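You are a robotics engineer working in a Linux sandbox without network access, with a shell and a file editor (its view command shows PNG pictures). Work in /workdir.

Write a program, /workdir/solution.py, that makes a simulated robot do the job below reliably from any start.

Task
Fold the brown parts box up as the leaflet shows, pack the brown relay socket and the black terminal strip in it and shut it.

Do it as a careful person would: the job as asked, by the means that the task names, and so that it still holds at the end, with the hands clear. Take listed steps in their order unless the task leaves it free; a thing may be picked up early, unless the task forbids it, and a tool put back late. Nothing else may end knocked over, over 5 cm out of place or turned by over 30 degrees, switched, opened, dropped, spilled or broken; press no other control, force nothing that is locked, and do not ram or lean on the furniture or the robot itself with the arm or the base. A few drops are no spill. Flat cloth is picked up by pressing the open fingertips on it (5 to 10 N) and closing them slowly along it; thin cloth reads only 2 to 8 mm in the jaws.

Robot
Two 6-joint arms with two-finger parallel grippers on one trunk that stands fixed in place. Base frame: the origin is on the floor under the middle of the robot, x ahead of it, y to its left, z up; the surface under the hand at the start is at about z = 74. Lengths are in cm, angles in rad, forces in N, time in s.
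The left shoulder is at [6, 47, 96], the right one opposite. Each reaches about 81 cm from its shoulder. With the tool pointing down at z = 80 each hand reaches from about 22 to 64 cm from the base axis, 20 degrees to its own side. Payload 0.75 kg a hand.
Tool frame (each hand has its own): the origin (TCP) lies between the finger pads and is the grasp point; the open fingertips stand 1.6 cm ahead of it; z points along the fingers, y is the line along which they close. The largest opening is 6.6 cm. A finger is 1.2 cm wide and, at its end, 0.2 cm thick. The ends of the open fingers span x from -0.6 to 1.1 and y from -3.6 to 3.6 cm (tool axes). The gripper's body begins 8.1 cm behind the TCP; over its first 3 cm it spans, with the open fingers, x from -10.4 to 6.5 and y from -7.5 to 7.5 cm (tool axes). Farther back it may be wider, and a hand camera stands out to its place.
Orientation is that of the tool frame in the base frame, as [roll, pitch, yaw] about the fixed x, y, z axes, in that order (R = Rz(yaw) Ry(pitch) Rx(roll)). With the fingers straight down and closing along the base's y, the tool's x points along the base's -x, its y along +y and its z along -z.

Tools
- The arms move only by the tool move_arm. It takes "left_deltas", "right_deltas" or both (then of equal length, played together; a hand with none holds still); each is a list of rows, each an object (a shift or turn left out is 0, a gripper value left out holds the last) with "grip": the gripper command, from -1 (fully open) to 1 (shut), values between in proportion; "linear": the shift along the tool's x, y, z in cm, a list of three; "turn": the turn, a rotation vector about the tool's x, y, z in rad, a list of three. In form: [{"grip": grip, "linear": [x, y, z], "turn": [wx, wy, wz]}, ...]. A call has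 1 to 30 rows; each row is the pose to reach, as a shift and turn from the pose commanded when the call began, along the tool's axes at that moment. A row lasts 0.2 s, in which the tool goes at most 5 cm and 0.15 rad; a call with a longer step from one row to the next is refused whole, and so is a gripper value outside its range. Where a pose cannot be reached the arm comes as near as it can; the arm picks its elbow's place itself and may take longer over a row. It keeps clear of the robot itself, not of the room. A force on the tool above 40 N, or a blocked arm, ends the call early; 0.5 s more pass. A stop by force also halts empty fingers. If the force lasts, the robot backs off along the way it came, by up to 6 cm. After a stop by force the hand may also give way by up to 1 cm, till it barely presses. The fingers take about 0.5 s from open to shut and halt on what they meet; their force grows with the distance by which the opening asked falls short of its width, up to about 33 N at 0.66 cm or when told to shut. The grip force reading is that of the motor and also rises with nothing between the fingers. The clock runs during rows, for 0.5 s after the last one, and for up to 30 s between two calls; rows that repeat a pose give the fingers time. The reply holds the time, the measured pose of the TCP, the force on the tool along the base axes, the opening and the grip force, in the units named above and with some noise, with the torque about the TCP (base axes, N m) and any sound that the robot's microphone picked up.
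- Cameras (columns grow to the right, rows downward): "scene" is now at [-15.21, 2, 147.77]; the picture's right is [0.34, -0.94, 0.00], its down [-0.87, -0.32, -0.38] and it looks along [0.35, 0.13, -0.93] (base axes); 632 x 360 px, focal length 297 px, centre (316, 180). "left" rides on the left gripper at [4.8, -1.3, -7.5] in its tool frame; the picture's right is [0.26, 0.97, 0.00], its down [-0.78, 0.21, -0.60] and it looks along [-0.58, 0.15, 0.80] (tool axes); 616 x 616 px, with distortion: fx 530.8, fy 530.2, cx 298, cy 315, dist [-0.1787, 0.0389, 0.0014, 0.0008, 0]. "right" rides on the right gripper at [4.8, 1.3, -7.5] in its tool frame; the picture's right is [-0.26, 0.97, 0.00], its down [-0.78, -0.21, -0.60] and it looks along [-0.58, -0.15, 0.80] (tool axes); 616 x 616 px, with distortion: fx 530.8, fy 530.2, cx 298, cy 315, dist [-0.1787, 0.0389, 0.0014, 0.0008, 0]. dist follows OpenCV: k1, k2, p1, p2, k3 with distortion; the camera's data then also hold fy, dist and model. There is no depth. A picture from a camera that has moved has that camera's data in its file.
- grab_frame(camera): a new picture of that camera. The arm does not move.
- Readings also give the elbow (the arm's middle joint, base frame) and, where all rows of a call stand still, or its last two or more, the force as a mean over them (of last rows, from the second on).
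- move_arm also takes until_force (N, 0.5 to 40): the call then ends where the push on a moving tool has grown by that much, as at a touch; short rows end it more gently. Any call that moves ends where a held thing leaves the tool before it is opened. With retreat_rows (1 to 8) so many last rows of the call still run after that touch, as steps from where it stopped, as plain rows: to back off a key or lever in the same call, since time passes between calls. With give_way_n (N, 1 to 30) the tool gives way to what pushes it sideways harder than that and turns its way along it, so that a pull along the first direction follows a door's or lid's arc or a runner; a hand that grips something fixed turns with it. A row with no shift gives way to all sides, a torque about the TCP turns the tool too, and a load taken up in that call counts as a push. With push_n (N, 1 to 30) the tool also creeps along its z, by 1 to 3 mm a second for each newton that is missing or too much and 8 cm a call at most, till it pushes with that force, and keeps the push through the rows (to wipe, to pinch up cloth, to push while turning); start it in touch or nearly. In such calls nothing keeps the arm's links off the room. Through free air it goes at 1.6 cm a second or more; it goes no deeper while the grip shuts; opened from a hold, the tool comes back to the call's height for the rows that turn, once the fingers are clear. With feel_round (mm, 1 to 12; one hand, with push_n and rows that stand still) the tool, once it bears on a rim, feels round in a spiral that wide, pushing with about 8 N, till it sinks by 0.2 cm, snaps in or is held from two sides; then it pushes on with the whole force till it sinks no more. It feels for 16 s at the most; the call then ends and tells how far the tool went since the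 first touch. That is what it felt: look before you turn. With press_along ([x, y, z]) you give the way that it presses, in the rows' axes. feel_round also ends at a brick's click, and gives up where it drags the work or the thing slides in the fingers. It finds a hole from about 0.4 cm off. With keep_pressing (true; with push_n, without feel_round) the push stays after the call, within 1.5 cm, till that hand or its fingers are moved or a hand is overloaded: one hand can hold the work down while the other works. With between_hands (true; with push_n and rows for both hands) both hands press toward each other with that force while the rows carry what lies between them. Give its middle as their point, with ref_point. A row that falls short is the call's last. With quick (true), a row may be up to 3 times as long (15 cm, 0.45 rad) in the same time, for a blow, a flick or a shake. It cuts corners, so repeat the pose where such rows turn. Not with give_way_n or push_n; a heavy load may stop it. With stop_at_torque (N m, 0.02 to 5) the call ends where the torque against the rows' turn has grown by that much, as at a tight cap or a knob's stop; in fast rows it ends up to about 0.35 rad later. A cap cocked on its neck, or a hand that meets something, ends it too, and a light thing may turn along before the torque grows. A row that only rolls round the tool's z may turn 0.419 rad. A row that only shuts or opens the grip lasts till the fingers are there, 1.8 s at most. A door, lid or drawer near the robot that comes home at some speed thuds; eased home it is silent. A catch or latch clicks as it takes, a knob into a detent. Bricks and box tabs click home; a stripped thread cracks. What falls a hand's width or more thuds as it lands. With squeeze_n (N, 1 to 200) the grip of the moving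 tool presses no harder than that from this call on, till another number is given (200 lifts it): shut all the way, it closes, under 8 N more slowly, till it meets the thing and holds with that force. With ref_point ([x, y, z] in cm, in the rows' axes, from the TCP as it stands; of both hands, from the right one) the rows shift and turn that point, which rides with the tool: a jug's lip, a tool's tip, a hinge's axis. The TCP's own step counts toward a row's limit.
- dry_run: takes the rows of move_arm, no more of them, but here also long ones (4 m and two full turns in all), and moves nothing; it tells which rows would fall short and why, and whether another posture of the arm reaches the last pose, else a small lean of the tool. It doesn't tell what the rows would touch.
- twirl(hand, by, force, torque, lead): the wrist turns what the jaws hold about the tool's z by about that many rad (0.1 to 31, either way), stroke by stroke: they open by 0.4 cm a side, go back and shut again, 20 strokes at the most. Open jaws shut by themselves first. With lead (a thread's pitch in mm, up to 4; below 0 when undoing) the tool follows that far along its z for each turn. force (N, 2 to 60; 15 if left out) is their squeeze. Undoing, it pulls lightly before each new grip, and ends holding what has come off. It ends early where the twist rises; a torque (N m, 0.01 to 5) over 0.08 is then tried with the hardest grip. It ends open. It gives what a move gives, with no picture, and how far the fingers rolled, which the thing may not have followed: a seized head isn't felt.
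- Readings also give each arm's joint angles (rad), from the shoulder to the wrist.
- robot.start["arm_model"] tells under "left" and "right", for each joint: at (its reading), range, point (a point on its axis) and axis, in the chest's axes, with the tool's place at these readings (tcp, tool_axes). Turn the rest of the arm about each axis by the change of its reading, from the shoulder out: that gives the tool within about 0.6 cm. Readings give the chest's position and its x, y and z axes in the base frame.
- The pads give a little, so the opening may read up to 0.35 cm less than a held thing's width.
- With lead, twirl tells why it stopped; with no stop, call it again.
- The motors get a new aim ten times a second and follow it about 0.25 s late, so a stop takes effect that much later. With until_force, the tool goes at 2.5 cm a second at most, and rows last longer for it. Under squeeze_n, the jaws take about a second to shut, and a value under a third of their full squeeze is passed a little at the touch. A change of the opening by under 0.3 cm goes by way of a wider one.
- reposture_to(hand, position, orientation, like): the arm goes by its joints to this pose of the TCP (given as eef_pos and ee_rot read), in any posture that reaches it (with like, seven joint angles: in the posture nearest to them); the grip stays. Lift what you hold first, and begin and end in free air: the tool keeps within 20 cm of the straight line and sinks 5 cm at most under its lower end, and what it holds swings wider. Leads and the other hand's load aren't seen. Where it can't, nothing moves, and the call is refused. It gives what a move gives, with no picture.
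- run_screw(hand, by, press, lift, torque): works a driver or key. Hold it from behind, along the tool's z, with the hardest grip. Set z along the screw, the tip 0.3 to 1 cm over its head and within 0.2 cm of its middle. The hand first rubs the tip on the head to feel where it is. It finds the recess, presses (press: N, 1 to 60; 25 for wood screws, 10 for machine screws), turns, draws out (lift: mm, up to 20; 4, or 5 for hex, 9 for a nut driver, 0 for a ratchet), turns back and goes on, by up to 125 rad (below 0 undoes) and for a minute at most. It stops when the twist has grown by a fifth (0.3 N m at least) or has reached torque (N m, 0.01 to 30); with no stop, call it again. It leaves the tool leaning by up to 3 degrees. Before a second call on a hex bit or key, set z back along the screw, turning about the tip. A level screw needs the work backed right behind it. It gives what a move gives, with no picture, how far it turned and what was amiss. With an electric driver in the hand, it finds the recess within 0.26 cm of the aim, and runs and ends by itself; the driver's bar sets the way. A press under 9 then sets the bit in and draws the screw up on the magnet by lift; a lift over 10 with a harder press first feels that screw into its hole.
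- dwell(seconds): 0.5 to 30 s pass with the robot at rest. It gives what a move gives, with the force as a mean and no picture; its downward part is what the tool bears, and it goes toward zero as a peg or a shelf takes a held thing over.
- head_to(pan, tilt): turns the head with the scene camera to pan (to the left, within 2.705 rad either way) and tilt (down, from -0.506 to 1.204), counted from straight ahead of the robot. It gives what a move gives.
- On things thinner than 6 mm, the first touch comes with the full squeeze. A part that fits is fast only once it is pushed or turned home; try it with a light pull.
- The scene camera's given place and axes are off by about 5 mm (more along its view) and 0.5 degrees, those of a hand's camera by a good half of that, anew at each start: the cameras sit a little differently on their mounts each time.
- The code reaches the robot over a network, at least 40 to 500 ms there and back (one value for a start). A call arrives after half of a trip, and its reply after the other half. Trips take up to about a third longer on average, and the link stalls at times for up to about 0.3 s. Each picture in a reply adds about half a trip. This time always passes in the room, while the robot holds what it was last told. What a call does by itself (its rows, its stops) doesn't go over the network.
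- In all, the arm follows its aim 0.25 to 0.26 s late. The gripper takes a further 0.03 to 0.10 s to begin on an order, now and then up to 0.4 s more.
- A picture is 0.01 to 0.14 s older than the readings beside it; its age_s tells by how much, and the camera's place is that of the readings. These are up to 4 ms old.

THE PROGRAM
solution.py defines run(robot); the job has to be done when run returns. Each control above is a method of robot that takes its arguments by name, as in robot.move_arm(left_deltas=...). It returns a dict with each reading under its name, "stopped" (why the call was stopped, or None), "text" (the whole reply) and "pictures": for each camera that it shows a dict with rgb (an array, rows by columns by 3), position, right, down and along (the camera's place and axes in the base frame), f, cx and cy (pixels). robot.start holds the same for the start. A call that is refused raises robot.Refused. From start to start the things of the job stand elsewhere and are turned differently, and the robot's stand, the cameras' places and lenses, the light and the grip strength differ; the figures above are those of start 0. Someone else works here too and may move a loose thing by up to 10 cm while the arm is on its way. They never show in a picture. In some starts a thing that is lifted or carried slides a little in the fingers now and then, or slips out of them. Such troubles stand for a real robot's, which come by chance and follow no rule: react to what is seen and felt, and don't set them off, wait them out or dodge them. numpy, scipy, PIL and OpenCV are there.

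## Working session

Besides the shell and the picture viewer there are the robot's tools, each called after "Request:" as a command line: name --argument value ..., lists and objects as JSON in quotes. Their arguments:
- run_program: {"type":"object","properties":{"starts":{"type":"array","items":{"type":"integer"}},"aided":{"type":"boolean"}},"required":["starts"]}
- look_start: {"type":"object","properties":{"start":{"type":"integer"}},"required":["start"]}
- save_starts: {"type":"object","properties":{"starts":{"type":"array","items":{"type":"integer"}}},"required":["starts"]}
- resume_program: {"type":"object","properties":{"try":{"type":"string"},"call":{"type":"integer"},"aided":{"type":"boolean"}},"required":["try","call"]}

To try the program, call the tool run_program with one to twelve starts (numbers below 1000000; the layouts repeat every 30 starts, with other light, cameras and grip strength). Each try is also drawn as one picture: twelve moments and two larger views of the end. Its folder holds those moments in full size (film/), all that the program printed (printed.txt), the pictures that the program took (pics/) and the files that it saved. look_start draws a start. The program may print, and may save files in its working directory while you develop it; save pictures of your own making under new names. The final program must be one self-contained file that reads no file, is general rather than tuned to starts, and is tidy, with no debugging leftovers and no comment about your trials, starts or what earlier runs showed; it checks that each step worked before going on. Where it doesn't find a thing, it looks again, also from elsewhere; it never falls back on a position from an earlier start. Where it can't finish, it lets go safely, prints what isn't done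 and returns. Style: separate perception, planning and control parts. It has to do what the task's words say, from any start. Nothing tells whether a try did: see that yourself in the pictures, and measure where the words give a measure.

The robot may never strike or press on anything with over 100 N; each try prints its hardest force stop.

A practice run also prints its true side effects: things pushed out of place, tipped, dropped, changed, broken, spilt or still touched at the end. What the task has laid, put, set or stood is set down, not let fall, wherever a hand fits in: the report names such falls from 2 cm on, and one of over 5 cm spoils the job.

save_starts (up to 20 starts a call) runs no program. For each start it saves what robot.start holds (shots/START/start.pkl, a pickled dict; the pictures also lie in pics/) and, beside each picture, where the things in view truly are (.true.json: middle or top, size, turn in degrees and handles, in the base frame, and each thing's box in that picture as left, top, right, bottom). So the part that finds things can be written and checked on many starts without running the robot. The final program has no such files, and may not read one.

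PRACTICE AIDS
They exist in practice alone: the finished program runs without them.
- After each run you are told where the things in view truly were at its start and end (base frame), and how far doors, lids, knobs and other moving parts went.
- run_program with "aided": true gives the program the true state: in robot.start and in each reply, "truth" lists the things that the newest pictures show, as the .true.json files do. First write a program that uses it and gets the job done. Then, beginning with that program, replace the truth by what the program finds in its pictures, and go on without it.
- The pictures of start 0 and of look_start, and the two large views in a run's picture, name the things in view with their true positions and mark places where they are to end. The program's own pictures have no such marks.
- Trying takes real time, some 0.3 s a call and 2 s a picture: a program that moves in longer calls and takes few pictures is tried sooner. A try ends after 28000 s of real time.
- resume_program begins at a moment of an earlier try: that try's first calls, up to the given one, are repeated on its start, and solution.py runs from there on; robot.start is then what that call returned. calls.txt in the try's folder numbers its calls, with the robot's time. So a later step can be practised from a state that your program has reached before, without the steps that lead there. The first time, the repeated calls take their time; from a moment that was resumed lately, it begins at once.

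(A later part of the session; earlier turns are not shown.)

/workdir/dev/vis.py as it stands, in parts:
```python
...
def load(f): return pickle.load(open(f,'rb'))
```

View /workdir/tmp/s.png

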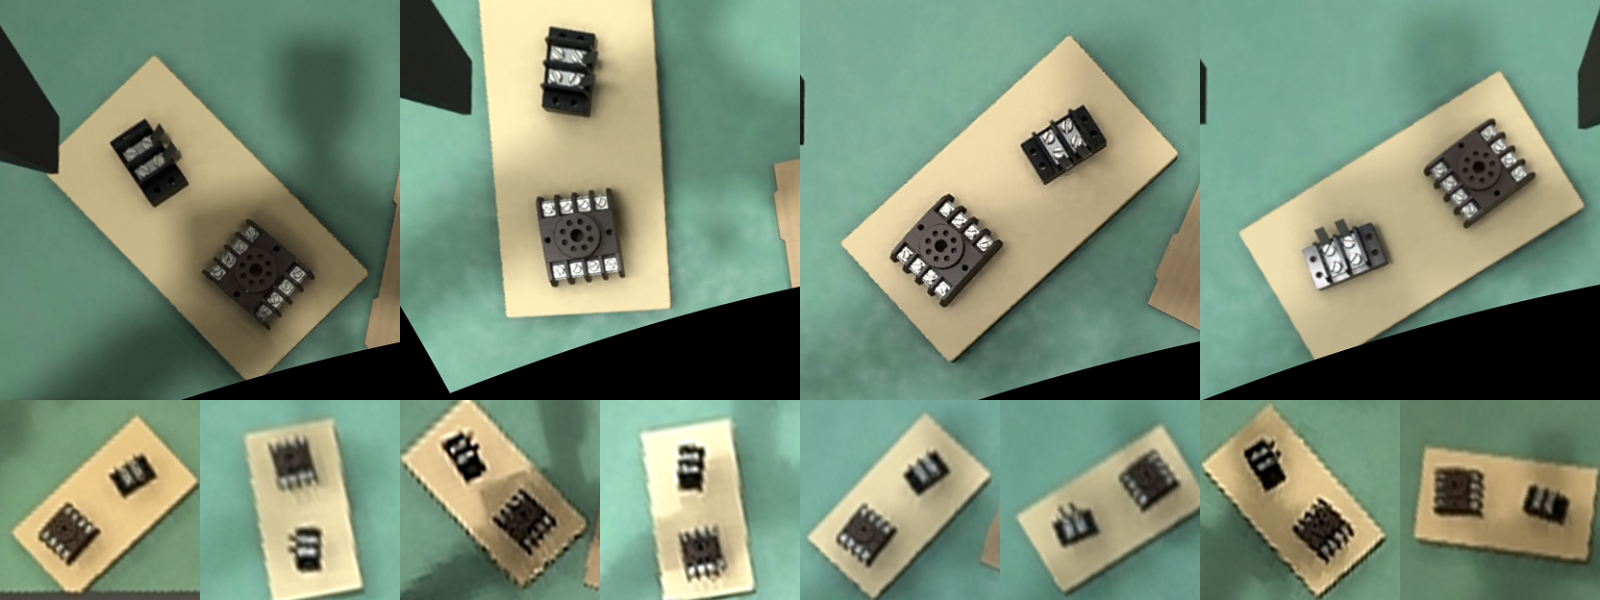

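```bash
cd /workdir; cat dev/x1.py
```

```text
class Job:
    def __init__(s, robot):
        s.body = Body(robot); s.box = robot.true_box(); s.y = -19.0
        if not FAKE:
            s.body.right.calibrate(np.radians([0.05,-0.63,1.25,1.79,-2.65,0.97])); s.body.left.calibrate(np.radians([0.99,0.07,0.02,-1.12,-1.82,2.11]))
    def see(s, tag, cam='scene'):
        s.box = s.body.robot.snap(cam, tag, s.box)
    def hold_way(s, u, w, x, lean, gap):
        return tip_at(s.box.at(u, w, CARD + 0.3 * abs(sin(lean))), leaned(upright(x), x, lean), gap)
    def hold(s, arm, way, force=15):
        arm.travel(way.but(8 * UP), way.but(0.8 * UP)); arm.settle(0.3); arm.press(way, force)
    def lift(s, arm, by=9):
        arm.go(arm.way.but(0.6 * UP, force=NONE), arm.way.but(by * UP, force=NONE))
    def drag(s, arm, x, y, heading):
        b = s.box; goal = b.placed(x, y, heading); way = arm.way
        spun = way.turned(way.tip(), goal.rot @ b.rot.T)
        end = way.turned(b.origin, goal.rot @ b.rot.T).but(goal.origin - b.origin)
        pull = way.force + 0.5 * abs(way.force[2]) * unit(end.pos - spun.pos)
        arm.go(spun, spun.but(force=pull), end.but(force=pull), end.but(force=pull), end, step=1.5)
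        s.box = goal; rep(arm, 'drag')
    def move(s, x, y, heading, u=-5):
        R = s.body.right
        s.hold(R, s.hold_way(u, 0, -s.box.U, 0, OPEN), 9); s.drag(R, x, y, heading); s.lift(R); s.see('moved')
    def park(s, u=15):
        s.body.left.travel(s.hold_way(u, 0, s.box.U, 40, 4.5).but(8 * UP))
    def pick(s, arm, crease, out, length, rot, angle=36, gap=OPEN):
        rot = leaned(rot, out, 2.1); axis = np.cross(out, UP)
        down = tip_at(crease + (length + 0.4) * out, rot, gap, out)
        arm.travel(down.but(8 * UP), down.but(0.8 * UP)); arm.settle(); h = arm.press(down.but(0.1 * UP), 15); rep(arm, f'down {h:.2f}')
        arm.go(arm.way.but(gap=length - 0.65), squeeze_n=12); rep(arm, 'squeeze')
        pivot = arm.measured().tip(-out); way = arm.way.but(force=-19 * UP)
        arm.go(*[way.turned(pivot, turn(axis, a)) for a in (0, 0.4, 0.8, 1.2, 1.6, 2, 2.5, 3, 3.7, 4.5, 6, 8, 11)], step=1); rep(arm, f'start {arm.read("finger_force")}')
        arm.go(*[way.turned(pivot, turn(axis, a)) for a in np.linspace(15, angle, 6)], step=1); rep(arm, f'up {arm.read("finger_force")}'); s.see('picked', arm.name)
        arm.go(arm.way.but(0.4 * UP, force=NONE), arm.way.but(0.4 * UP, OPEN, NONE), squeeze_n=200, rest=1)
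    def side(s, side, dwell):
        L, R = s.body.left, s.body.right; b = s.box; out = side * b.W; u0 = -4.0
        s.pick(R, b.at(u0, side * 9.15, 0), out, 5.53, upright(-b.U))
        rot = leaned(leaned(upright(-b.U), -b.U, 30), out, 4)
        def at(r, z, force=NONE): return tip_at(b.at(u0, side * (9.15 + r), z), rot, OPEN, out, force)
        def edge(a, depth): return at(5.55 * cos(a), max(0, 5.55 * sin(a) - depth), 3 * (-sin(a) * out + cos(a) * UP) - 2 * out)
        R.go(R.way.but(3 * UP)); R.travel(at(6.7, 5)); s.box.folds['side', side] = 16; s.see('again', 'right'); b = s.box
        s.hold(L, s.hold_way(5.5, -0.5 - 1.5 * side, turn(UP, 15) @ b.U, 40, 4.5), 20); L.go(L.way.but(force=L.way.force + 3 * out)); R.go(at(6.5, 0.45), step=1.5); R.settle(0.2)
        def face(a, r=4.6):
            across = -sin(a) * out + cos(a) * UP
            return at(r * cos(a) + 0.15 * sin(a), r * sin(a) + 0.15 - 0.15 * cos(a), 3 * across)
        R.go(at(5.4, 0.4), *[edge(a, 1.1) for a in range(20, 80, 8)], *[face(a) for a in range(85, 136, 10)], step=1.0); R.settle(0.2)
        for k in range(8):
            d = R.measured().tip(out) - b.at(u0, side * 9.15, 0.15); r = math.hypot(d @ out, d[2]); angle = math.degrees(math.atan2(d[2], d @ out)) + 2
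            print(f'{angle:.0f} r{r:.1f}', R.read('wrist_force'), end=' ')
            if angle > 153: break
            R.go(face(min(158, angle + 5)).but(force=-(13 + k) * (cos(28) * UP + sin(28) * out)), rest=5)
        rep(R, f'flat'); s.see('flat', 'right')
        if dwell: s.body.wait(dwell)
        R.go(*[face(a).but(force=NONE) for a in range(140, 89, -15)], at(3, 5), at(3.5, 8))
        s.box.folds['side', side] = 88; s.see('side', 'right')
    def on_panel(s, box, panel, u, w, along, flip, gap):
        rot, shift = box.frames()[panel]; z = rot @ unit([along[0], along[1], 0]); y = flip * rot[:, 2]
        return tip_at(rot @ np.array([u, w, 0]) + shift, np.column_stack([np.cross(y, z), y, z]), gap)
    def carry(s, x, y, heading, side=FAR, u=0):
        R = s.body.right; b = s.box; goal = b.placed(x, y, heading)
        def at(box, gap): return s.on_panel(box.folded({('side', side): 93}), ('side', side), u, side * 12.4, (0, -side), -side, gap)
        if at(b, 0).rot[:, 0] @ b.U > 0: raise Trouble('flip')
        R.travel(at(b, 3).but(7 * UP), at(b, 3)); R.settle(0.25); R.go(at(b, 0)); rep(R, 'grip')
        R.go(at(goal, 0), step=2); R.settle(0.2); R.go(at(goal, 3), at(goal, 3).but(7 * UP)); s.box = goal; s.see('carried')
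    def ear(s, side, end, dwell, top=157):
        arm = s.body.right; name = ('ear', side, end); lean = 24 if (side, end) == (NEAR, FRONT) else 0; b = s.box
        def at(a, gap, bias=0):
            way = s.on_panel(b.folded({('side', side): 91, name: a}), name, end * 11.6, side * 12.7, (end * sin(lean), -side * cos(lean)), -end, gap)
            return way.but(-bias * side * b.W)
        a0 = b.folds[name]; start = at(a0, 3); g = 0.33
        arm.travel(start.but(7 * UP), start); arm.settle(0.25); arm.go(at(a0, g))
        arm.go(*[at(a, g, np.interp(a, (60, 110), (0.2, 0.6))) for a in np.linspace(a0, top, 29)[1:]]); rep(arm, 'round'); s.see('round', arm.name)
        if dwell: s.body.wait(dwell)
        last = at(90, 1.6).but(-0.65 * end * b.U * -1)
        arm.go(at(top - 10, 1.0, 0.6), *[at(a, 1.6, 0.4) for a in np.linspace(top - 17, 100, 6)], last, last, last.but(gap=3), last.but(6 * UP, 3))
        s.box.folds[name] = 88; s.see('ear', arm.name)

    def front_tip(s, a, b, r, w):
        return s.box.folded({'front': a, 'top': b / 2, 'inner': b / 2}).point('inner', 13.8 + r, w, -CARD / 2)

    def a_place(s):
        L, R = s.body.left, s.body.right
        s.body.robot.head_to(pan=0, tilt=0.9)
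        L.travel(Way([30, 25, 98], upright([0, 1, 0]), 4.5)); s.move(34.5, s.y, 90)
    def b_far(s):
        s.park(); s.side(FAR, 8)
    def c_near(s):
        s.lift(s.body.left); s.park(); s.carry(40, s.y, 90); s.side(NEAR, 8)
    def d_ears(s):
        L, R = s.body.left, s.body.right
        s.lift(L); s.hold(L, s.hold_way(17.5, 0, s.box.U, 42, OPEN))
        s.ear(NEAR, BACK, 2); s.ear(NEAR, FRONT, 6)
        s.lift(L, 4); s.carry(35, s.y, 90); s.hold(L, s.hold_way(17.5, 0, s.box.U, 42, OPEN))
        s.ear(FAR, BACK, 2); s.ear(FAR, FRONT, 6)
    def e_front(s):
        L, R = s.body.left, s.body.right
        s.lift(L); s.park(28); s.carry(30, s.y, 90); b = s.box
        s.pick(R, b.at(13.8, 0, 0), b.U, 5.45, upright(b.W), 46, 6.3); R.go(R.way.but(1 * b.U), R.way.but(6 * UP + 1 * b.U)); s.see('inner')
    def f_raise(s):
        L, R = s.body.left, s.body.right; b = s.box
        s.hold(R, s.hold_way(-4.5, 0, b.U, -28, 0.8), 12)
        rot = leaned(upright(b.W), b.U, 28); w = 1.5
        def at(p, force=NONE): return tip_at(p, rot, 0, None, force)
        start = at(b.at(20.5, w, 0.5))
        L.travel(start.but(8 * UP), start); L.settle(0.2)
        L.go(at(b.at(18.8, w, 0.5)), *[at(s.front_tip(a, 14 + 0.5 * a, 4.2, w)) for a in range(10, 51, 10)], step=1); rep(L, 'half'); s.see('half')
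        L.go(at(s.front_tip(60, 38, 3.6, w)), at(s.front_tip(72, 36, 2.6, w)), at(s.front_tip(82, 34, 1.8, w)), at(s.front_tip(90, 34, 1.3, w)), step=1); rep(L, 'up'); s.see('up')
        for t, f in ((30, 3), (45, 5), (60, 6)):
            p = b.folded({'front': 92, 'top': t, 'inner': 20}).point('inner', 15.1, w, -CARD / 2)
            L.go(at(p, f * unit(-b.U * cos(t) - UP * sin(t))), step=1, rest=1); rep(L, f't{t}'); s.see(f't{t}')
        s.body.wait(4); L.go(L.way.but(3 * UP + 2 * b.U, force=NONE), L.way.but(7 * UP + 12 * b.U, force=NONE))
        s.box.folds.update(front=45, top=18, inner=18); s.see('raised')
        s.drag(R, 30, s.y + 9, b.heading); s.see('shift')
    def g_roll(s):
        L, R = s.body.left, s.body.right; s.see('start'); b = s.box; w = 1.0
        def at(a, t, i, r, lean, gap=None):
            p = b.folded({'front': a, 'top': t, 'inner': i}).point('inner', 13.8 + r, w, -CARD / 2)
            if gap is None: gap = min(6.5, (7.9 - (p - b.origin) @ b.U) / cos(lean))
            return tip_at(p, leaned(upright(b.W), b.U, lean), gap, -b.U)
        f = s.box.folds; start = at(f['front'], f['top'], f['inner'], 3, 30, 6.5).but(1.5 * b.U)
        L.travel(start.but(5 * UP + 2 * b.U), start); L.settle(0.2)
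        L.go(at(60, 35, 12, 3, 30, 6.5), at(75, 42, 15, 3, 30, 6.5), at(86, 50, 18, 3.1, 32, 6.5), at(88, 55, 20, 3.3, 32, 6), at(90, 60, 22, 3.5, 32), step=1)
        L.go(at(90, 75, 28, 3.8, 25), at(90, 85, 35, 4, 17), step=0.7)
        L.go(at(90, 90, 45, 4.2, 9), at(90, 90, 55, 4.4, 3), at(90, 90, 65, 4.5, 0), step=0.5); rep(L, '155'); s.see('155')
        def pinch(gap, z, lean=0, force=NONE): return tip_at(b.at(7.85, w, z), leaned(upright(b.W), b.U, lean), gap, b.U, force)
        def tell(tag):
            d = (L.measured().tip(b.U) - b.origin) @ b.rot; rep(L, f'{tag} u{d[0]:.2f} z{d[2]:.2f} f{L.read("finger_force")}'); s.see(tag)
        L.go(pinch(2.8, 0.9, 0, -3 * UP), step=0.4, rest=2); tell('deep')
        h = (L.measured().tip() - b.origin)[2]
        L.go(pinch(2.3, h + 0.1), pinch(1.5, h + 0.3, 2), step=1); L.go(L.way.but(gap=0), rest=3); tell('pinch')
        for up, lean in ((0.7, 5), (0.5, -2), (0.7, 5), (0.5, -2)):
            if L.measured().gap < 1.0: break
            L.go(pinch(1.1, h + up, lean).but(gap=0), rest=3); tell(f'pinch {up} {lean}')
        L.go(pinch(0.9, h, -2, -10 * UP).but(gap=0), rest=3); tell('push')
        L.go(pinch(1.2, 1.0), pinch(1.8, 1.0).but(0.3 * b.U), rest=1); tell('open')
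        if not FAKE and s.box.folds['front'] + s.box.folds['top'] + s.box.folds['inner'] < 262: raise Trouble('not in')
        s.box.folds.update(front=90, top=90, inner=90)
        top = tip_at(b.at(5.3, w, 6.5), leaned(upright(b.W), b.U, 80), OPEN, -UP)
        L.go(L.way.but(gap=2.5), L.way.but(7 * UP, 2.5), top.but(2.5 * UP), top.but(0.6 * UP)); L.settle(); print(L.press(top, 18)); s.see('pressed'); s.lift(L, 2); s.see('seated')
    def wall(s, box, gap, tilt=0):
        way = tip_at(box.at(7.33, 3, 2.5), leaned(upright(box.W), box.W, 15), gap)
        return way.turned(box.at(7.8, 0, 0), turn(box.W, tilt))
    def flap_way(s, box, gap):
        return s.on_panel(box, 'flap', -29.3, -2.5, (1, 0), 1, gap)
    def h_back(s):
        L, R = s.body.left, s.body.right; b = s.box
        L.go(s.wall(b, 3).but(6 * UP), s.wall(b, 3)); L.go(s.wall(b, 0)); s.lift(R, 12)
        b = s.box = b.placed(35.5, b.y, 90)
        def under(a, gap): return tip_at(b.folded({'back': a}).point('flap', -29.3, -2.5, -0.15), leaned(upright(b.W), -b.U, 58), gap, -UP)
        R.travel(under(3, OPEN).but(-6 * b.U + 10 * UP), under(3, OPEN).but(-6 * b.U))
        L.go(s.wall(b, 0), step=1.5); L.settle(); s.see('carried')
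        L.go(s.wall(b, 0, 8)); s.see('tilted'); print(s.body.robot.T['brown parts box lid flap']['centre'] if not FAKE else '')
        R.go(under(3, OPEN), step=1.5); L.go(s.wall(b, 0)); L.go(s.wall(b, 3), s.wall(b, 3).but(6 * UP)); s.see('down'); b = s.box.folded({'lid': 0, 'flap': 0})
        L.travel(s.ledge(7, 8)); L.go(s.ledge(6.6, 6.6)); L.settle(0.25); print(L.press(s.ledge(6.6, 5.9), 14))
        def push(lid, lean, gap): return tip_at(b.folded({'back': 91, 'lid': lid}).point('flap', -29.3, -2.5, -0.2), leaned(upright(b.W), b.U, lean), gap, -b.U)
        R.go(*[under(a, np.interp(a, (8, 32), (OPEN, 1.2))) for a in range(8, 33, 6)], *[s.flap_way(b.folded({'back': a}), 1.2) for a in range(38, 91, 7)],
             push(12, 0, 1.5), push(24, 0, 2.2), push(36, 0, 2.8), push(48, -4, 3.3), push(58, -8, 3.6), step=2.5); rep(R); s.see('over'); s.body.wait(6)
        last = s.flap_way(b.folded({'back': 45, 'lid': 30}), 5)
        R.go(push(40, -4, 3.3), s.flap_way(b.folded({'back': 65, 'lid': 32}), 4), last, last.but(-6 * last.rot[:, 2])); s.box.folds.update(back=45, lid=30); s.see('back')
    def ledge(s, u, z, w=3):
        return tip_at(s.box.at(u, w, z), leaned(upright(s.box.W), s.box.U, 56), 0)
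    def wing(s, side, top=151, dwell=8):
        R = s.body.right; b = s.box; name = ("wing", side); beta = 20
        def at(a, gap): return s.on_panel(b.folded({name: a}), name, -23.8, side * 11.9, (cos(beta), -side * sin(beta)), -side, gap)
        start = at(0, 4); R.travel(start.but(-5 * start.rot[:, 2]), start); R.settle(0.25); R.go(at(0, 0))
        R.go(*[at(a, 0) for a in np.linspace(0, top, 24)[1:]]); rep(R, 'round'); s.see('round'); s.body.wait(dwell); last = at(88, 2.5)
        R.go(at(top - 10, 0.8), *[at(a, 1.4) for a in np.linspace(top - 17, 96, 7)], last, last.but(-5 * last.rot[:, 2])); s.box.folds[name] = 86; s.see('wing')
    def i_wings(s):
        s.wing(NEAR); s.wing(FAR)
    def j_flap(s, top=108):
        R = s.body.right; b = s.box; low = 55 - b.folds['lid']
        def at(a, gap): return s.flap_way(b.folded({'flap': a, 'back': np.interp(a, (20, 90), (b.folds['back'], low))}), gap)
        start = at(0, 4); R.travel(start.but(-7 * start.rot[:, 2]), start); R.settle(0.25); R.go(at(0, 0.33)); s.box = b.folded({'back': low, 'flap': 60})
        R.go(*[at(a, 0.33) for a in np.linspace(0, top, 20)[1:]]); rep(R, 'round'); s.see('round'); s.body.wait(2)
        last = at(66, 2.5)
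        R.go(at(top - 10, 0.8), *[at(a, 1.4) for a in np.linspace(top - 17, 74, 5)], last, last.but(-8 * last.rot[:, 2])); s.see('flap')
    def k_shut(s):
        L, R = s.body.left, s.body.right; b = s.box
        def at(back, lid, lean, gap, r=4.5): return tip_at(b.folded({'back': back, 'lid': lid}).point('lid', -13.2 - r, 0, -0.2), leaned(upright(b.W), -b.U, lean), gap, b.U)
        def block(lid, force=0, push=0):
            r = np.interp(lid, (35, 75), (4.6, 5.7)); tips = np.array([1.7 + r * cos(lid) + 0.2 * sin(lid), r * sin(lid) + 0.2 - 0.2 * cos(lid)])
            return at(90, lid, 90 - math.degrees(math.atan2(tips[1], tips[0])), np.linalg.norm(tips), r).but(force=-force * UP + push * b.U)
        back, lid = b.folds['back'], b.folds['lid']; start = at(back, lid, 74, 0.5, 4.8)
        R.travel(start.but(-14 * b.U + 12 * UP), start.but(-12 * b.U + 1 * UP), start.but(-1.5 * b.U)); s.see('behind')
        R.go(start, at(45, lid, 74, 1.5), at(58, lid, 72, 3), at(70, lid, 72, 4.5), at(85, lid, 70, 5.9), block(lid + 3, 1, 2), step=1.0); rep(R); s.see('up')
        s.box = b.folded({'back': 90, 'lid': 50})
        R.go(block(38, 1, 2), block(44, 1, 2), block(50, 2, 2), block(56, 2, 2), block(61, 2, 1), step=0.5); R.settle(); rep(R); s.see('61'); s.box.folds['lid'] = 61
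        def horn(lid, flap, z=None, push=3):
            edge = b.folded({'back': 90, 'lid': lid, 'flap': flap}).point('flap', -32.15, 0, -0.15)
            return tip_at(np.r_[edge[:2], edge[2] - 1.8 if z is None else TABLE + z], leaned(upright(b.W), b.U, 25), 0).but(0.2 * b.U, force=-push * b.U)
        f = s.box.folds['flap']
        L.go(L.way.but(0.5 * UP, force=NONE), L.way.but(1.5 * UP + 4.5 * b.U, force=NONE), horn(61, f, push=0).but(1.5 * b.U)); s.see('aside')
        s.body.both([horn(61, a, push=np.interp(a, (f, f + 25), (0, 3))) for a in np.linspace(f, 103, 8)], [block(61, k, min(3, k)) for k in np.linspace(2, 4.5, 8)], step=1.5); rep(L); rep(R); s.see('tuck')
        s.body.both([horn(65, 105, 6.2), horn(70, 105, 6.2), horn(70, 104, 6.2)], [block(66, 6, 3), block(72, 7, 3), block(77, 7, 3)], step=0.3); R.settle(); rep(L); rep(R); s.see('in')
        s.body.both([L.way.but(1.5 * b.U + 0.5 * UP, force=NONE), s.ledge(11, 9, 0)], [block(78, 5, 0)], step=1.5); s.see('out')
        R.go(block(83, 6), block(90, 7), step=0.5, rest=2); rep(R); s.see('down'); s.box.folds['lid'] = 90
        top = s.ledge(4.5, 5.9, 0); L.go(top.but(4 * UP), top.but(1 * UP)); print(L.press(top, 10)); s.see('both'); s.body.wait(15)
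        R.go(R.way.but(-6 * R.way.rot[:, 2], force=NONE)); s.see('right off'); s.lift(L, 10); s.see('off'); s.body.wait(10); s.see('later'); s.body.wait(30); s.see('later', 'left')


def run(robot):
    global JOB
    stages = [k for k in sorted(vars(Job)) if k[1] == '_' and k[0] != '_']
    if RESUME:
        JOB, first = load_state(robot); stages = stages[stages.index(first):]
    else:
        JOB = Job(Spy(robot))
    for k in stages:
        save_state(JOB, k)
        if k[0] > LAST: break
        getattr(JOB, k)()
    else: save_state(JOB, 'end')
LAST = 'k'
```

```bash
cd /workdir; cat dev/x2.py dev/fit0.py dev/cal3.py dev/vis.py dev/show.py; cat dev/dry.py
```

```text
def run(robot):
    spy = Spy(robot); body = Body(spy); L, R = body.left, body.right; b = spy.true_box()
    spy.head_to(pan=0, tilt=0.9)
    L.go(Way([30, 35, 100], upright([0, 1, 0]), OPEN))
    def view(arm, target, dist, rot, tag):
        cam = np.array([4.8, 1.3 if arm is R else -1.3, -7.5]); look = rot @ np.array([-0.58, -0.15 if arm is R else 0.15, 0.8])
        way = Way(target - dist * look - rot @ cam, rot, OPEN)
        if arm.solve(interpolate(arm.way, [way], 3.5)) is None or way.tip()[2] < 78: print('!! skip', tag); return
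        arm.go(way); spy.snap(arm.name, tag, b)
    X = upright(b.U); U, W = b.U, b.W
    for i, (t, d, rot) in enumerate([((-12, 0), 32, X), ((-12, 0), 32, leaned(X, -U, -20)), ((-12, 5), 24, X), ((-12, -6), 22, leaned(X, W, 20)), ((-12, 8), 22, leaned(X, -W, 35)),
                          ((-14, 9), 17, X), ((-14, -9), 17, leaned(X, -U, 8)), ((-22, 0), 30, upright(U + W)), ((-14, 0), 30, upright(W)), ((0, 0), 30, leaned(upright(W), -U, 15)), ((-12, 0), 32, X)]):
        view(R, b.at(*t, 0), d, rot, f'r{i}')
    R.go(Way([32, -35, 98], X, OPEN))
    for i, (t, d, rot) in enumerate([((4, 0), 32, X), ((4, 0), 30, leaned(X, U, 20)), ((0, 0), 34, leaned(X, U, 35)), ((10, 8), 20, X), ((10, -8), 20, leaned(X, U, 10)),
                          ((10, 0), 28, upright(U + W)), ((10, 0), 28, upright(W)), ((10, 3), 19, leaned(upright(W), U, 15)), ((4, 0), 32, X)]):
        view(L, b.at(*t, 0), d, rot, f'l{i}')
    L.go(Way([30, 35, 100], upright([0, 1, 0]), OPEN)); spy.snap('scene', 'scene', b)
def project(P,X,C=None):
    pos,R=C if C is not None else cam_pose(P)
    Y=(np.asarray(X,float)-pos)@R
    z=np.maximum(Y[...,2],1e-3); x=Y[...,0]/z;y=Y[...,1]/z
    if 'dist' in P:
        k1,k2,p1,p2,k3=P['dist']; r2=np.minimum(x*x+y*y,1.5); d=1+k1*r2+k2*r2*r2+k3*r2**3
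        x,y=x*d+2*p1*x*y+p2*(r2+2*x*x),y*d+p1*(r2+2*y*y)+2*p2*x*y
    return np.stack([P['cx']+P['f']*x,P['cy']+P.get('fy',P['f'])*y],-1)
def cam_pose(P):
    R=np.column_stack([P['right'],P['down'],P['along']]); u,_,v=np.linalg.svd(R)
    return np.array(P['position'],float),u@v
def bil(I,uv):
    s=uv.shape[:-1]; uv=uv.reshape(-1,2)
    from scipy.ndimage import map_coordinates
    return map_coordinates(I,[uv[:,1],uv[:,0]],order=1,mode='constant',cval=np.nan).reshape(s)
HALF=[(19.25,0),(19.25,3.4),None,(19.25,6.8),(19.25,8.7),(13.8,8.95),None,(13.2,9.5),(13.2,13.55),(11.3,14.55),(7.4,14.55),None,(7.3,14.8),(-7.3,14.8),None,(-7.4,14.55),(-11.3,14.55),(-13.2,13.55),(-13.2,9.5),None,
 (-13.75,8.9),(-14.3,10.1),(-15.3,11.3),(-16.9,12.5),(-18.9,13.45),(-24.9,13.45),(-26.6,8.8),None,(-27.5,8.4),(-32.1,7.1),(-32.1,0),None,(7.3,3.2),(7.3,6.9),None,(6.85,6.9),(6.85,3.2)]
def outline(step=0.4,HALF=HALF):
    X=[];N=[];S=[]
    for k,(a,b) in enumerate(zip(HALF[:-1],HALF[1:])):
        if a is None or b is None: continue
        a=np.array(a);b=np.array(b);L=np.linalg.norm(b-a);d=(b-a)/L;n=np.array([d[1],-d[0]])
        if k>=len(HALF)-6: n=-n
        m=max(1,int(L/step))
        for t in (np.arange(m)+.5)/m:
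            for sg in(1,-1): X.append((a+t*(b-a))*[1,sg]);N.append(n*[1,sg]);S.append(k)
    return np.array(X),np.array(N),np.array(S)
def box_R(yaw_deg):
    # columns: u (to front), w (u x ... ), z
    a=np.radians(yaw_deg-90); return Rz(a)
def fit_cam(P,c,R,C=None,HALF=HALF,ranges=(25,12,5,3)):
    from scipy.optimize import least_squares
    rgb=P['rgb'].astype(np.float32); F=cv2.GaussianBlur((rgb[...,0]-rgb[...,1]),(0,0),0.8); V=cv2.GaussianBlur(rgb.max(2),(0,0),0.8)
    X,N,S=outline(0.3,HALF); X3=np.c_[X,np.zeros(len(X))]@R.T+[c[0],c[1],74.3]; N3=np.c_[N,np.zeros(len(N))]@R.T
    C0=C or cam_pose(P); x=np.zeros(6)
    cam=lambda x:(C0[0]+x[:3],rotv(x[3:])@C0[1])
    for rg in ranges:
        C=cam(x)
        Y=X3.copy(); Y[:,2]-=0.3*(((C[0]-X3)*N3).sum(1)>0)
        uv=project(P,Y,C); t=project(P,Y+0.05*np.cross([0,0,1],N3),C)-uv; t/=np.linalg.norm(t,axis=1)[:,None]+1e-9
        n=np.c_[t[:,1],-t[:,0]]; n*=np.sign(((project(P,Y+0.05*N3,C)-uv)*n).sum(1))[:,None]
        s=np.arange(-rg-3,rg+3.1,0.5); pts=uv[:,None]+s[None,:,None]*n[:,None]
        f=bil(F,pts);v=bil(V,pts)
        a,bb=f[:,:-12],f[:,12:]
        g=f[:,5:-7]-f[:,7:-5]; ok=(a>8)&(bb<-12)&(v[:,:-12]>60)&(v[:,12:]>50)
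        g=np.where(ok&np.isfinite(g),g,0); k=g.argmax(1); good=g.max(1)>3
        kk=np.clip(k[:,None]+np.arange(-2,3),0,g.shape[1]-1); w=np.take_along_axis(g,kk,1)**2; d=(s[6:-6][kk]*w).sum(1)/(w.sum(1)+1e-9)
        tg=(uv+d[:,None]*n)[good]; ng=n[good]; Yg=Y[good]
        res=lambda x:np.r_[((project(P,Yg,cam(x))-tg)*ng).sum(1),x[:3]/1.0,x[3:]/0.1]
        x=least_squares(res,x,loss='soft_l1',f_scale=max(0.5,rg/8),x_scale=[1,1,1,.03,.03,.03]).x
    r=res(x)[:-6]; scale=np.linalg.norm(project(P,Yg+0.05*N3[good],cam(x))-project(P,Yg,cam(x)),axis=1)/0.05
    return cam(x),r,S[good],-r/scale,tg
import sys,glob,pickle
exec(open('/workdir/src/a_base.py').read())
np.set_printoptions(precision=2,suppress=True,linewidth=200)
rotv=exp_rot; Rz=lambda a:rodrigues(UP,a)
exec(open('/workdir/dev/fit0.py').read())
exec(open('/workdir/dev/cal1.py').read().split('out={}')[0].split('exec(open(\'/workdir/dev/fit0.py\').read())')[1])
out=pickle.load(open('/workdir/tmp/cal.pkl','rb'))
X,N,S=outline(0.5,H)
def edges(P,C,c,R):
    rgb=cv2.GaussianBlur(P['rgb'].astype(np.float32),(0,0),0.7); F=rgb[...,0]-rgb[...,1]; Ch=F/(rgb[...,0]+rgb[...,1]+10); V=rgb.max(2)
    X3=np.c_[X,np.zeros(len(X))]@R.T+[c[0],c[1],74.3]; N3=np.c_[N,np.zeros(len(N))]@R.T
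    face=((C[0]-X3)*N3).sum(1)>0; Y=X3.copy(); Y[:,2]-=0.3*face
    uv=project(P,Y,C); t=project(P,Y+0.05*np.cross([0,0,1],N3),C)-uv; t/=np.linalg.norm(t,axis=1)[:,None]+1e-9
    n=np.c_[t[:,1],-t[:,0]]; n*=np.sign(((project(P,Y+0.05*N3,C)-uv)*n).sum(1))[:,None]
    s=np.arange(-7,7.1,0.5); pts=uv[:,None]+s[None,:,None]*n[:,None]; f=bil(F,pts); ch=bil(Ch,pts)
    a,b=f[:,:4].mean(1),f[:,-4:].mean(1); ok=np.isfinite(f).all(1)&(ch[:,-4:].mean(1)<-0.07)&(a>0)&(bil(V,uv-12*n)>55)
    a=np.where(face,np.minimum(a,f[:,8:12].mean(1)).clip(0),a)
    d=s[0]-.25+0.5*np.clip((f-b[:,None])/(a-b+1e-6)[:,None],0,1).sum(1); ok&=(np.abs(d)<3.5)&(S<len(H)-6)
    return np.flatnonzero(ok),face[ok],(uv+d[:,None]*n)[ok],n[ok]
OB=[];ST=[]
for si,(d,V) in enumerate(out.items()):
    st=pickle.load(open(f"/workdir/shots/{d.split('start')[1]}/start.pkl",'rb')); T=pickle.load(open(d+'/p020.pkl','rb'))['all']
    a=np.array(T['brown parts box inner wall']['centre'][:2])-T['brown parts box lid']['centre'][:2]; hd=np.arctan2(a[1],a[0]); c=T['brown parts box']['centre']; ST.append((c,hd))
    for h,rd,P,C,C0,n in V:
        K=Kinematics(st['arm_model'][h],np.array([0,0,96.])); p=np.array(rd[h+'_eef_pos']);R=Rotation.from_euler('xyz',rd[h+'_ee_rot']).as_matrix()
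        q=K.inverse(p,R,np.array(rd[h+'_joint angles'])[JOINTS])[0]; _,_,ax,pt=K.chain(q)
        # gravity torque (N m): forearm 0.9 kg mid, hand 0.9 kg, upper arm 0.8
        ms=[((pt[1]+pt[2])/2,.8,1),((pt[2]+pt[4])/2,.9,2),((pt[4]*.6+p*.4),.9,5)]
        tau=np.array([sum(m*9.8*np.cross((x-pt[j])/100,-UP)@ax[j] for x,m,k in ms if k>=j) for j in range(6)])
        OB.append(dict(s=si,a=2*si+(h=='left'),K=K,q=q,tau=tau,P=P,cp=R.T@(C0[0]-p),cR=R.T@C0[1],e=edges(P,C,c,Rz(hd)),p=p,R=R))
segs=sorted(set(S[S<len(H)-6])); NS=len(H)
def unpack(x): return x[:78].reshape(6,13),x[78:84],x[84:84+2*NS].reshape(NS,2),x[84+2*NS:]
tt=np.zeros(len(X))
for k in segs: m=S==k; a=np.array(H[k]); b=np.array(H[k+1]); tt[m]=((np.c_[X[m,0],np.abs(X[m,1])]-a)@(b-a))/((b-a)@(b-a))
def cam(o,A,sag):
    x=A[o['a']]; p1,R1,_=o['K'].forward(o['q']+np.radians(x[:6]+sag*o['tau']))
    return p1+R1@(o['cp']+x[6:9]),R1@exp_rot(np.radians(x[9:12]))@o['cR']
def res(x,parts=False):
    A,sag,dl,bx=unpack(x); r=[]; XX=X+N*(dl[S,0]+dl[S,1]*(2*tt-1))[:,None]
    for o in OB:
        c,hd=ST[o['s']]; i,face,tg,n=o['e']; b=bx[3*o['s']:3*o['s']+3]
        Y=np.c_[XX[i],-0.3*face]@Rz(hd+np.radians(b[2])).T+[c[0]+b[0],c[1]+b[1],74.3]
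        k=1+A[o['a'],12]/100; P=dict(o['P'],f=o['P']['f']*k,fy=o['P']['fy']*k)
        r.append(((project(P,Y,cam(o,A,sag))-tg)*n).sum(1))
    if parts: return r
    w=8
    return np.r_[np.concatenate(r),w*(A/([3]*6+[.25]*3+[.3]*3+[.3])).ravel(),w*sag/SAG,w*dl.ravel()/0.15,w*bx/np.tile([.04,.04,.15],3)]
for SAG in(1e-4,2):
    x=np.zeros(84+2*NS+9); x=least_squares(res,x,loss='linear',max_nfev=6).x; x=least_squares(lambda x:(lambda r:np.r_[np.tanh(r[:-len(x)]/6)*6,r[-len(x):]])(res(x)),x,max_nfev=8).x
    A,sag,dl,bx=unpack(x); print(A,'\nsag',sag,'bx',bx); r=res(x,True); print(np.array([np.sqrt((v**2).mean()) for v in r]).round(1))
for k in segs: print(H[k],H[k+1],dl[k],end='; ')
print(np.array([o['tau'] for o in OB[:19]]).T)
import numpy as np, cv2, pickle, json
def project(P,X):
    X=np.asarray(X,float)-np.array(P['position'])
    x=X@np.array(P['right']); y=X@np.array(P['down']); z=X@np.array(P['along'])
    x=x/z;y=y/z
    if 'dist' in P:
        k1,k2,p1,p2,k3=P['dist']; r2=x*x+y*y; d=1+k1*r2+k2*r2*r2+k3*r2**3
        x,y=x*d+2*p1*x*y+p2*(r2+2*x*x),y*d+p1*(r2+2*y*y)+2*p2*x*y
    return np.stack([P['cx']+P['f']*x,P['cy']+P.get('fy',P['f'])*y],-1)
def ortho(P,x0,x1,y0,y1,z=74.3,s=20):
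    xs=np.arange(x1,x0,-1/s); ys=np.arange(y1,y0,-1/s)
    X,Y=np.meshgrid(xs,ys,indexing='ij')
    uv=project(P,np.stack([X,Y,X*0+z],-1)).astype(np.float32)
    return cv2.remap(P['rgb'],uv[...,0],uv[...,1],cv2.INTER_CUBIC)
def load(f): return pickle.load(open(f,'rb'))
import sys,glob,pickle,numpy as np,cv2
d=sorted(glob.glob('/workdir/runs/*'))[-1] if sys.argv[1]=='-' else glob.glob(f'/workdir/runs/{sys.argv[1]}*')[0]
fs=sorted(glob.glob(d+'/p[0-9]*.pkl'))
if len(sys.argv)>2:
    ids=[]
    for a in sys.argv[2:]:
        ids+=list(range(int(a.split('-')[0]),int(a.split('-')[-1])+1))
    fs=[f for f in fs if int(f[-7:-4]) in ids]
S=400; ims=[]
sys.path.insert(0,'/workdir/dev'); from vis import project
for f in fs:
    D=pickle.load(open(f,'rb')); im=D['pic']['rgb']
    if D['cam']=='scene':
        t=[x for x in D['truth'] or [] if x['name'].startswith('brown parts box') and 'centre' in x]
        c=np.array(D['centre']) if 'centre' in D else np.mean([x['centre'] for x in t],0) if t else np.array([38,-10,74])
        u,v=project(D['pic'],c+[0,0,5]).astype(int); u=int(np.clip(u,90,632-90)); v=int(np.clip(v,90,270))
        im=cv2.resize(im[v-90:v+90,u-90:u+90],(S,S),interpolation=cv2.INTER_CUBIC)
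    else: im=cv2.resize(np.rot90(im,2).copy(),(S,S),interpolation=cv2.INTER_AREA)
    im=(255*(im/255.)**0.8).astype(np.uint8).copy()
    cv2.putText(im,f"{int(f[-7:-4])} {D['cam'][0]} {D['tag']}",(4,18),0,0.6,(255,0,0),2); ims.append(im)
n=min(4,len(ims))
while len(ims)%n: ims.append(ims[0]*0)
cv2.imwrite('/workdir/tmp/s.png',np.vstack([np.hstack(ims[i:i+n]) for i in range(0,len(ims),n)])[...,::-1])
# offline stand-in: arm follows exactly; catches crashes, unreachable poses, near collisions
import sys,pickle,json,numpy as np,os,io,contextlib
src=open('/workdir/solution.py').read(); G={'__name__':'sol'}; exec(src,G); G['RESUME']=None
from scipy.spatial.transform import Rotation as Rot
G['Arm'].STIFFNESS=G['Arm'].STIFFNESS*1e6; G['Arm'].FRICTION=G['Arm'].SAG=G['Arm'].LOAD_FRICTION=np.zeros(6)
n=sys.argv[1]; os.makedirs('/workdir/tmp/dry',exist_ok=True); os.chdir('/workdir/tmp/dry')
BOX={'rail':((-2,2),(-7.5,7.5),(-10.5,-7.8)),'motor':((-2.6,2.6),(-3.4,3.4),(-23,-10.5)),'cam':((4,6.5),(0.1,2.5),(-9.4,-7)),'stalk':((2,5),(0,1.8),(-10.2,-8.8)),'d405':((-11,-7),(-2.5,2.5),(-14,-9.4)),'brk':((-7,-2.5),(-1.5,1.5),(-14.5,-12))}
def grid(b): return np.stack(np.meshgrid(*[np.linspace(a,c,max(2,int((c-a)/1.5)+1)) for a,c in b]),-1).reshape(-1,3)
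PTS={k:grid(b) for k,b in BOX.items()}; NAMES=np.concatenate([[k]*len(v) for k,v in PTS.items()]); ALL=np.vstack(list(PTS.values()))
def fing(g):
    return np.array([[x,s*y,1.6-d] for d in np.arange(0,9.5,1.0) for s in(1,-1) for x in(-.15-.41*min(d,7),.7+.26*min(d,7)) for y in(g/2+.07*d,g/2+.2+.43*min(d,6))])
def sdf(P,b):
    b=np.array(b); d=np.abs(P-b.mean(1))-(b[:,1]-b[:,0])/2; return np.linalg.norm(np.maximum(d,0),axis=1)+np.minimum(d.max(1),0)
FOOT=float(os.environ.get('FOOT',52))
class Fake:
    class Refused(Exception): pass
    def __init__(s):
        s.start=pickle.load(open(f'/workdir/shots/{n}/start.pkl','rb'))
        T={t['name']:t for c in('scene','right','left') for t in json.load(open(f'/workdir/shots/{n}/pics/000_{c}.true.json'))['things']}
        s.start['truth']=list(T.values()); s.cur=dict(s.start); s.K={h:G['Kinematics'](s.start['arm_model'][h]) for h in('left','right')}; s.calls=0
        s.st={h:(np.array(s.cur[h+'_eef_pos']),Rot.from_euler('xyz',s.cur[h+'_ee_rot']).as_matrix(),6.6,np.array(s.cur[h+'_joint angles'])[G['JOINTS']]) for h in s.K}
    def check(s,hs):
        out={}
        def note(k,d,names):
            i=d.argmin(); k=k+':'+names[i]
            if d[i]<out.get(k,9): out[k]=d[i]
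        W={}
        for h,(p,R,g,q) in s.st.items():
            F=fing(g); J=s.K[h].chain(q)[3]; arm=np.linspace(J[3]+(J[3]-J[4])*1.5,J[4],12)
            W[h]=(np.vstack([np.vstack([ALL*[1,1 if h=='right' else -1,1],F])@R.T+p,arm]),np.r_[NAMES,['finger']*len(F),['arm']*12],np.r_[np.zeros(len(ALL)+len(F)),np.full(12,3.5)])
        for h in hs:
            P,N,r=W[h]; o='left' if h=='right' else 'right'; p,R,g,q=s.st[o]; Q=(P-p)@R*[1,1 if o=='right' else -1,1]; nf=N!='finger'
            for k,b in BOX.items(): note(f'{h[0]}~{k}',sdf(Q,b)-r,N)
            note(f'{h[0]}~fing',np.linalg.norm(P[:,None]-W[o][0][W[o][1]=='finger'],axis=2).min(1)-r,N)
            note(f'{h[0]}~arm',np.linalg.norm(P[:,None]-W[o][0][W[o][1]=='arm'],axis=2).min(1)-r-3.5,N)
            note(h[0]+'~plat',sdf(P,((-50,17.5),(-70,70),(78,84)))-r,N); note(h[0]+'~table',(P[:,2]-74-r)[nf],N[nf])
            note(h[0]+'~leaf',np.where(P[:,2]<102,(FOOT+(P[:,2]-74)*19.3/26.5-P[:,0])*.81,9)-r,N)
            job=G.get('JOB')
            if job and job.box:
                for k,(rot,sh) in job.box.frames().items():
                    if abs(rot[2,2])>0.999 and sh[2]<74.3: continue
                    O=np.array(G['PANELS'][k][3]); b=((O[:,0].min(),O[:,0].max()),(O[:,1].min(),O[:,1].max()),(-.15,.15))
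                    note(f'{h[0]}~{G["short"](k)}',(sdf((P-sh)@rot,b)-r)[nf],N[nf])
        return out
    def move_arm(s,**kw):
        s.cur=dict(s.cur,text='',stopped=None); s.calls+=1; hs=[h for h in s.K if h+'_deltas' in kw]; S0=dict(s.st); worst={}
        for i in range(len(kw[hs[0]+'_deltas'])):
            for h in hs:
                r=kw[h+'_deltas'][i]; p0,R0=S0[h][:2]; pp,RR,_,q=s.st[h]
                p=p0+R0@r['linear'];R=R0@G['exp_rot'](r['turn']); q,ok=s.K[h].inverse(p,R,q)
                assert i<30 and np.linalg.norm(p-pp)<=5 and np.linalg.norm(G['log_rot'](RR.T@R))<=0.15,('step',np.linalg.norm(p-pp))
                s.st[h]=(p,R,(1-r['grip'])*3.3,q)
            for k,v in s.check(hs).items(): worst[k]=min(v,worst.get(k,9))
        for h in hs:
            p,R,g,q=s.st[h]; s.cur[h+'_eef_pos']=list(p);s.cur[h+'_ee_rot']=list(Rot.from_matrix(R).as_euler('xyz'));s.cur[h+'_joint angles']=list(np.insert(q,2,0)); s.cur[h+'_finger_gap']=round(g,2)
        bad=sorted([(v,k) for k,v in worst.items() if v<float(os.environ.get('TOL',1.5))])[:4]
        if bad:
            f=sys._getframe(); names=[]
            while f:
                if f.f_globals is G and f.f_code.co_name not in('call','play','go','run','<lambda>'): names.append(f'{f.f_code.co_name}')
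                f=f.f_back
            print('!!',s.calls,'<'.join(names[:2]),' '.join(f'{k}={v:.1f}' for v,k in bad))
        s.cur['t']=round(s.cur['t']+0.2*(i+1)+0.65,1); return s.cur
    def grab_frame(s,camera): return dict(s.start,t=s.cur['t'])
    def reposture_to(s,**k): return dict(s.cur,text='')
    def head_to(s,**k): return dict(s.cur,text='')
    def dwell(s,seconds): s.cur=dict(s.cur,t=s.cur['t']+seconds); return s.cur
f=Fake(); G['FAKE']=True
o=io.StringIO()
try:
    with contextlib.redirect_stdout(o): G['run'](f)
    end=f"dry ok t {f.cur['t']} calls {f.calls}"
except Exception:
    import traceback; end=''.join(l for l in traceback.format_exc().splitlines(True) if 'File' in l or not l.startswith(' '))[-600:]
print('\n'.join(l for l in o.getvalue().split('\n') if l.startswith(('!!','==')) or len(sys.argv)>2)); print(end)
```

```bash
cd /workdir; ls runs | tail -32 | tr '\n' ' '; python3 dev/show.py 036 1 4 6 8 10 14 15 20 22 23 28 29; python3 - <<'E'
import pickle,glob
for d in sorted(glob.glob('/workdir/runs/0[2-5]*')):
    fs=sorted(glob.glob(d+'/p[0-9]*.pkl'))
    if fs: print(d[-11:], ' '.join(f[-7:-4].lstrip('0')+pickle.load(open(f,'rb'))['cam'][0] for f in fs))
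st=pickle.load(open('/workdir/shots/24/start.pkl','rb'))
print({k:(v if k!='rgb' else v.shape) for k,v in st['pictures']['right'].items()})
print({k:(v if k!='rgb' else v.shape) for k,v in st['pictures']['scene'].items()})
print(st.keys())
E
```

```text
021_start24 022_start24 023_start24 024_start24 025_start24 026_start24 026_start27 026_start9 027_start24 028_start24 029_start24 030_start24 031_start24 032_start24 033_start24 034_start24 035_start24 036_start24 037_start24 038_start24 039_start24 040_start24 041_start24 042_start24 043_start24 044_start24 045_start24 046_start24 047_start24 048_start24 049_start24 050_start24 020_start24 2r 3r 4r 5r 6s 7r
021_start24 6s 7r 8r 9r 10r 11r 12r 13r 14r 15r 16r 17s 18r 19r 20r 21r 22r 23r 24s 25r 26s
022_start24 11s 12r 13r 14r 15r 16r 17r 18r 19r 20s 21r 22s
023_start24 23s 24s 25s 26s 27l 28s 29s 30s 31s 32s 33l
024_start24 2r 3r 4r 5r 6r 7r 8r 9s 10r 11r 12r 13r 14r 15r 16r
025_start24 23s 24s 25s 26s 27s 28s 29s 30s 31s 32s 33s 34s 35s 36l
027_start24 1s 2r 3r 4r 5r
028_start24 1s 2r 3r 4r 5r 6s 7r 8r 9r 10r 11s 12r 13r 14r 15r 16r 17r 18r 19r 20s 21r 22s 23s 24s 25s 26s 27s 28s 29s 30s 31s 32s 33s
029_start24 27s 28s 29s 30s 31s 32s 33s 34s 35s 36s 37l
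030_start24 27s 28s 29s 30s 31s 32s 33s 34s 35s 36s 37s 38s 39s 40s 41s 42s 43l
031_start24 27s 28s 29s 30s 31s 32s
032_start24 1s 2r 3r 4r 5r 6s 7r 8r
033_start24 1s 2r 3r 4r 5r 6s 7r 8r
034_start24 6s 7r 8r 9r 10r 11r 12r 13r 14r 15s 16r 17r 18r 19r 20s
035_start24 20s 21r 22s 23s 24s 25s 26s 27s 28s 29s 30s 31s 32s 33s 34s 35s 36s 37s 38s 39s 40s 41l
036_start24 1s 2r 3r 4r 5r 6s 7r 8r 9r 10r 11r 12r 13r 14r 15s 16r 17r 18r 19r 20s 21r 22s 23s 24s 25s 26s 27s 28s 29s
037_start24 30s 31s 32s 33s 34s 35s 36s 37s 38s 39s 40s 41s 42s 43s 44l
038_start24 30s 31s 32s 33s 34s 35s 36s 37s 38s 39s 40l
039_start24 30s 31s 32s 33s 34s 35l
040_start24 30s 31s 32s 33s 34s 35s 36s 37s 38l
041_start24 30s 31s 32s 33s 34s 35s 36s 37s
042_start24 30s 31s 32s 33s 34s 35s 36s 37s 38s 39s 40s 41s 42s 43s 44s
043_start24 30s 31s 32s 33s 34s 35s 36s 37s
044_start24 30s 31s 32s 33s 34s 35s 36s 37s 38s 39s 40s 41s 42s 43s
045_start24 30s 31s 32s 33s 34s 35s 36s 37s 38s 39s 40s 41s 42s 43s 44s
046_start24 30s 31s 32s 33s 34s 35s 36s 37s 38s 39s 40s 41s 42s 43s 44s 45s 46s 47s 48s 49s 50s 51s 52s 53s 54s 55s 56s 57s 58s 59s 60s 61l
047_start24 43s 44s 45s
048_start24 43s 44s 45s 46s 47s 48s 49s 50s 51s 52s 53s 54s 55s 56s 57s 58s 59s 60s 61s 62s 63s 64s 65s 66s 67s 68l
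049_start24 43s 44s 45s 46s 47s 48s 49s 50s 51s 52s 53s 54s 55s 56s 57s 58s 59s 60s 61s 62l
050_start24 49s 50s 51s 52s 53s 54s 55s 56s 57s 58s 59s 60s 61l
{'position': array([ 29.85,  -5.44, 109.3 ]), 'right': array([ 0.2496,  0.9681, -0.0204]), 'down': array([ 0.785 , -0.1899,  0.5897]), 'along': array([ 0.567 , -0.1632, -0.8074]), 'f': 530.8, 'cx': 298.0, 'cy': 315.0, 'fy': 530.2, 'dist': array([-0.1787,  0.0389,  0.0014,  0.0008,  0.    ]), 'model': 'radial', 'age_s': 0.045, 'rgb': (616, 616, 3)}
{'position': array([-12.58,   2.84, 151.07]), 'right': array([ 0.3316, -0.9434,  0.    ]), 'down': array([-0.6342, -0.2229, -0.7404]), 'along': array([ 0.6985,  0.2455, -0.6722]), 'f': 219.0, 'cx': 316.0, 'cy': 180.0, 'age_s': 0.04, 'rgb': (360, 632, 3)}
dict_keys(['stopped', 'text', 't', 'left_eef_pos', 'left_ee_rot', 'left_wrist_force', 'left_torque', 'left_finger_gap', 'left_finger_force', 'left_joint angles', 'left_elbow', 'right_eef_pos', 'right_ee_rot', 'right_wrist_force', 'right_torque', 'right_finger_gap', 'right_finger_force', 'right_joint angles', 'right_elbow', 'chest position', 'chest axes', 'head pan, tilt', 'pictures', 'arm_model'])
```

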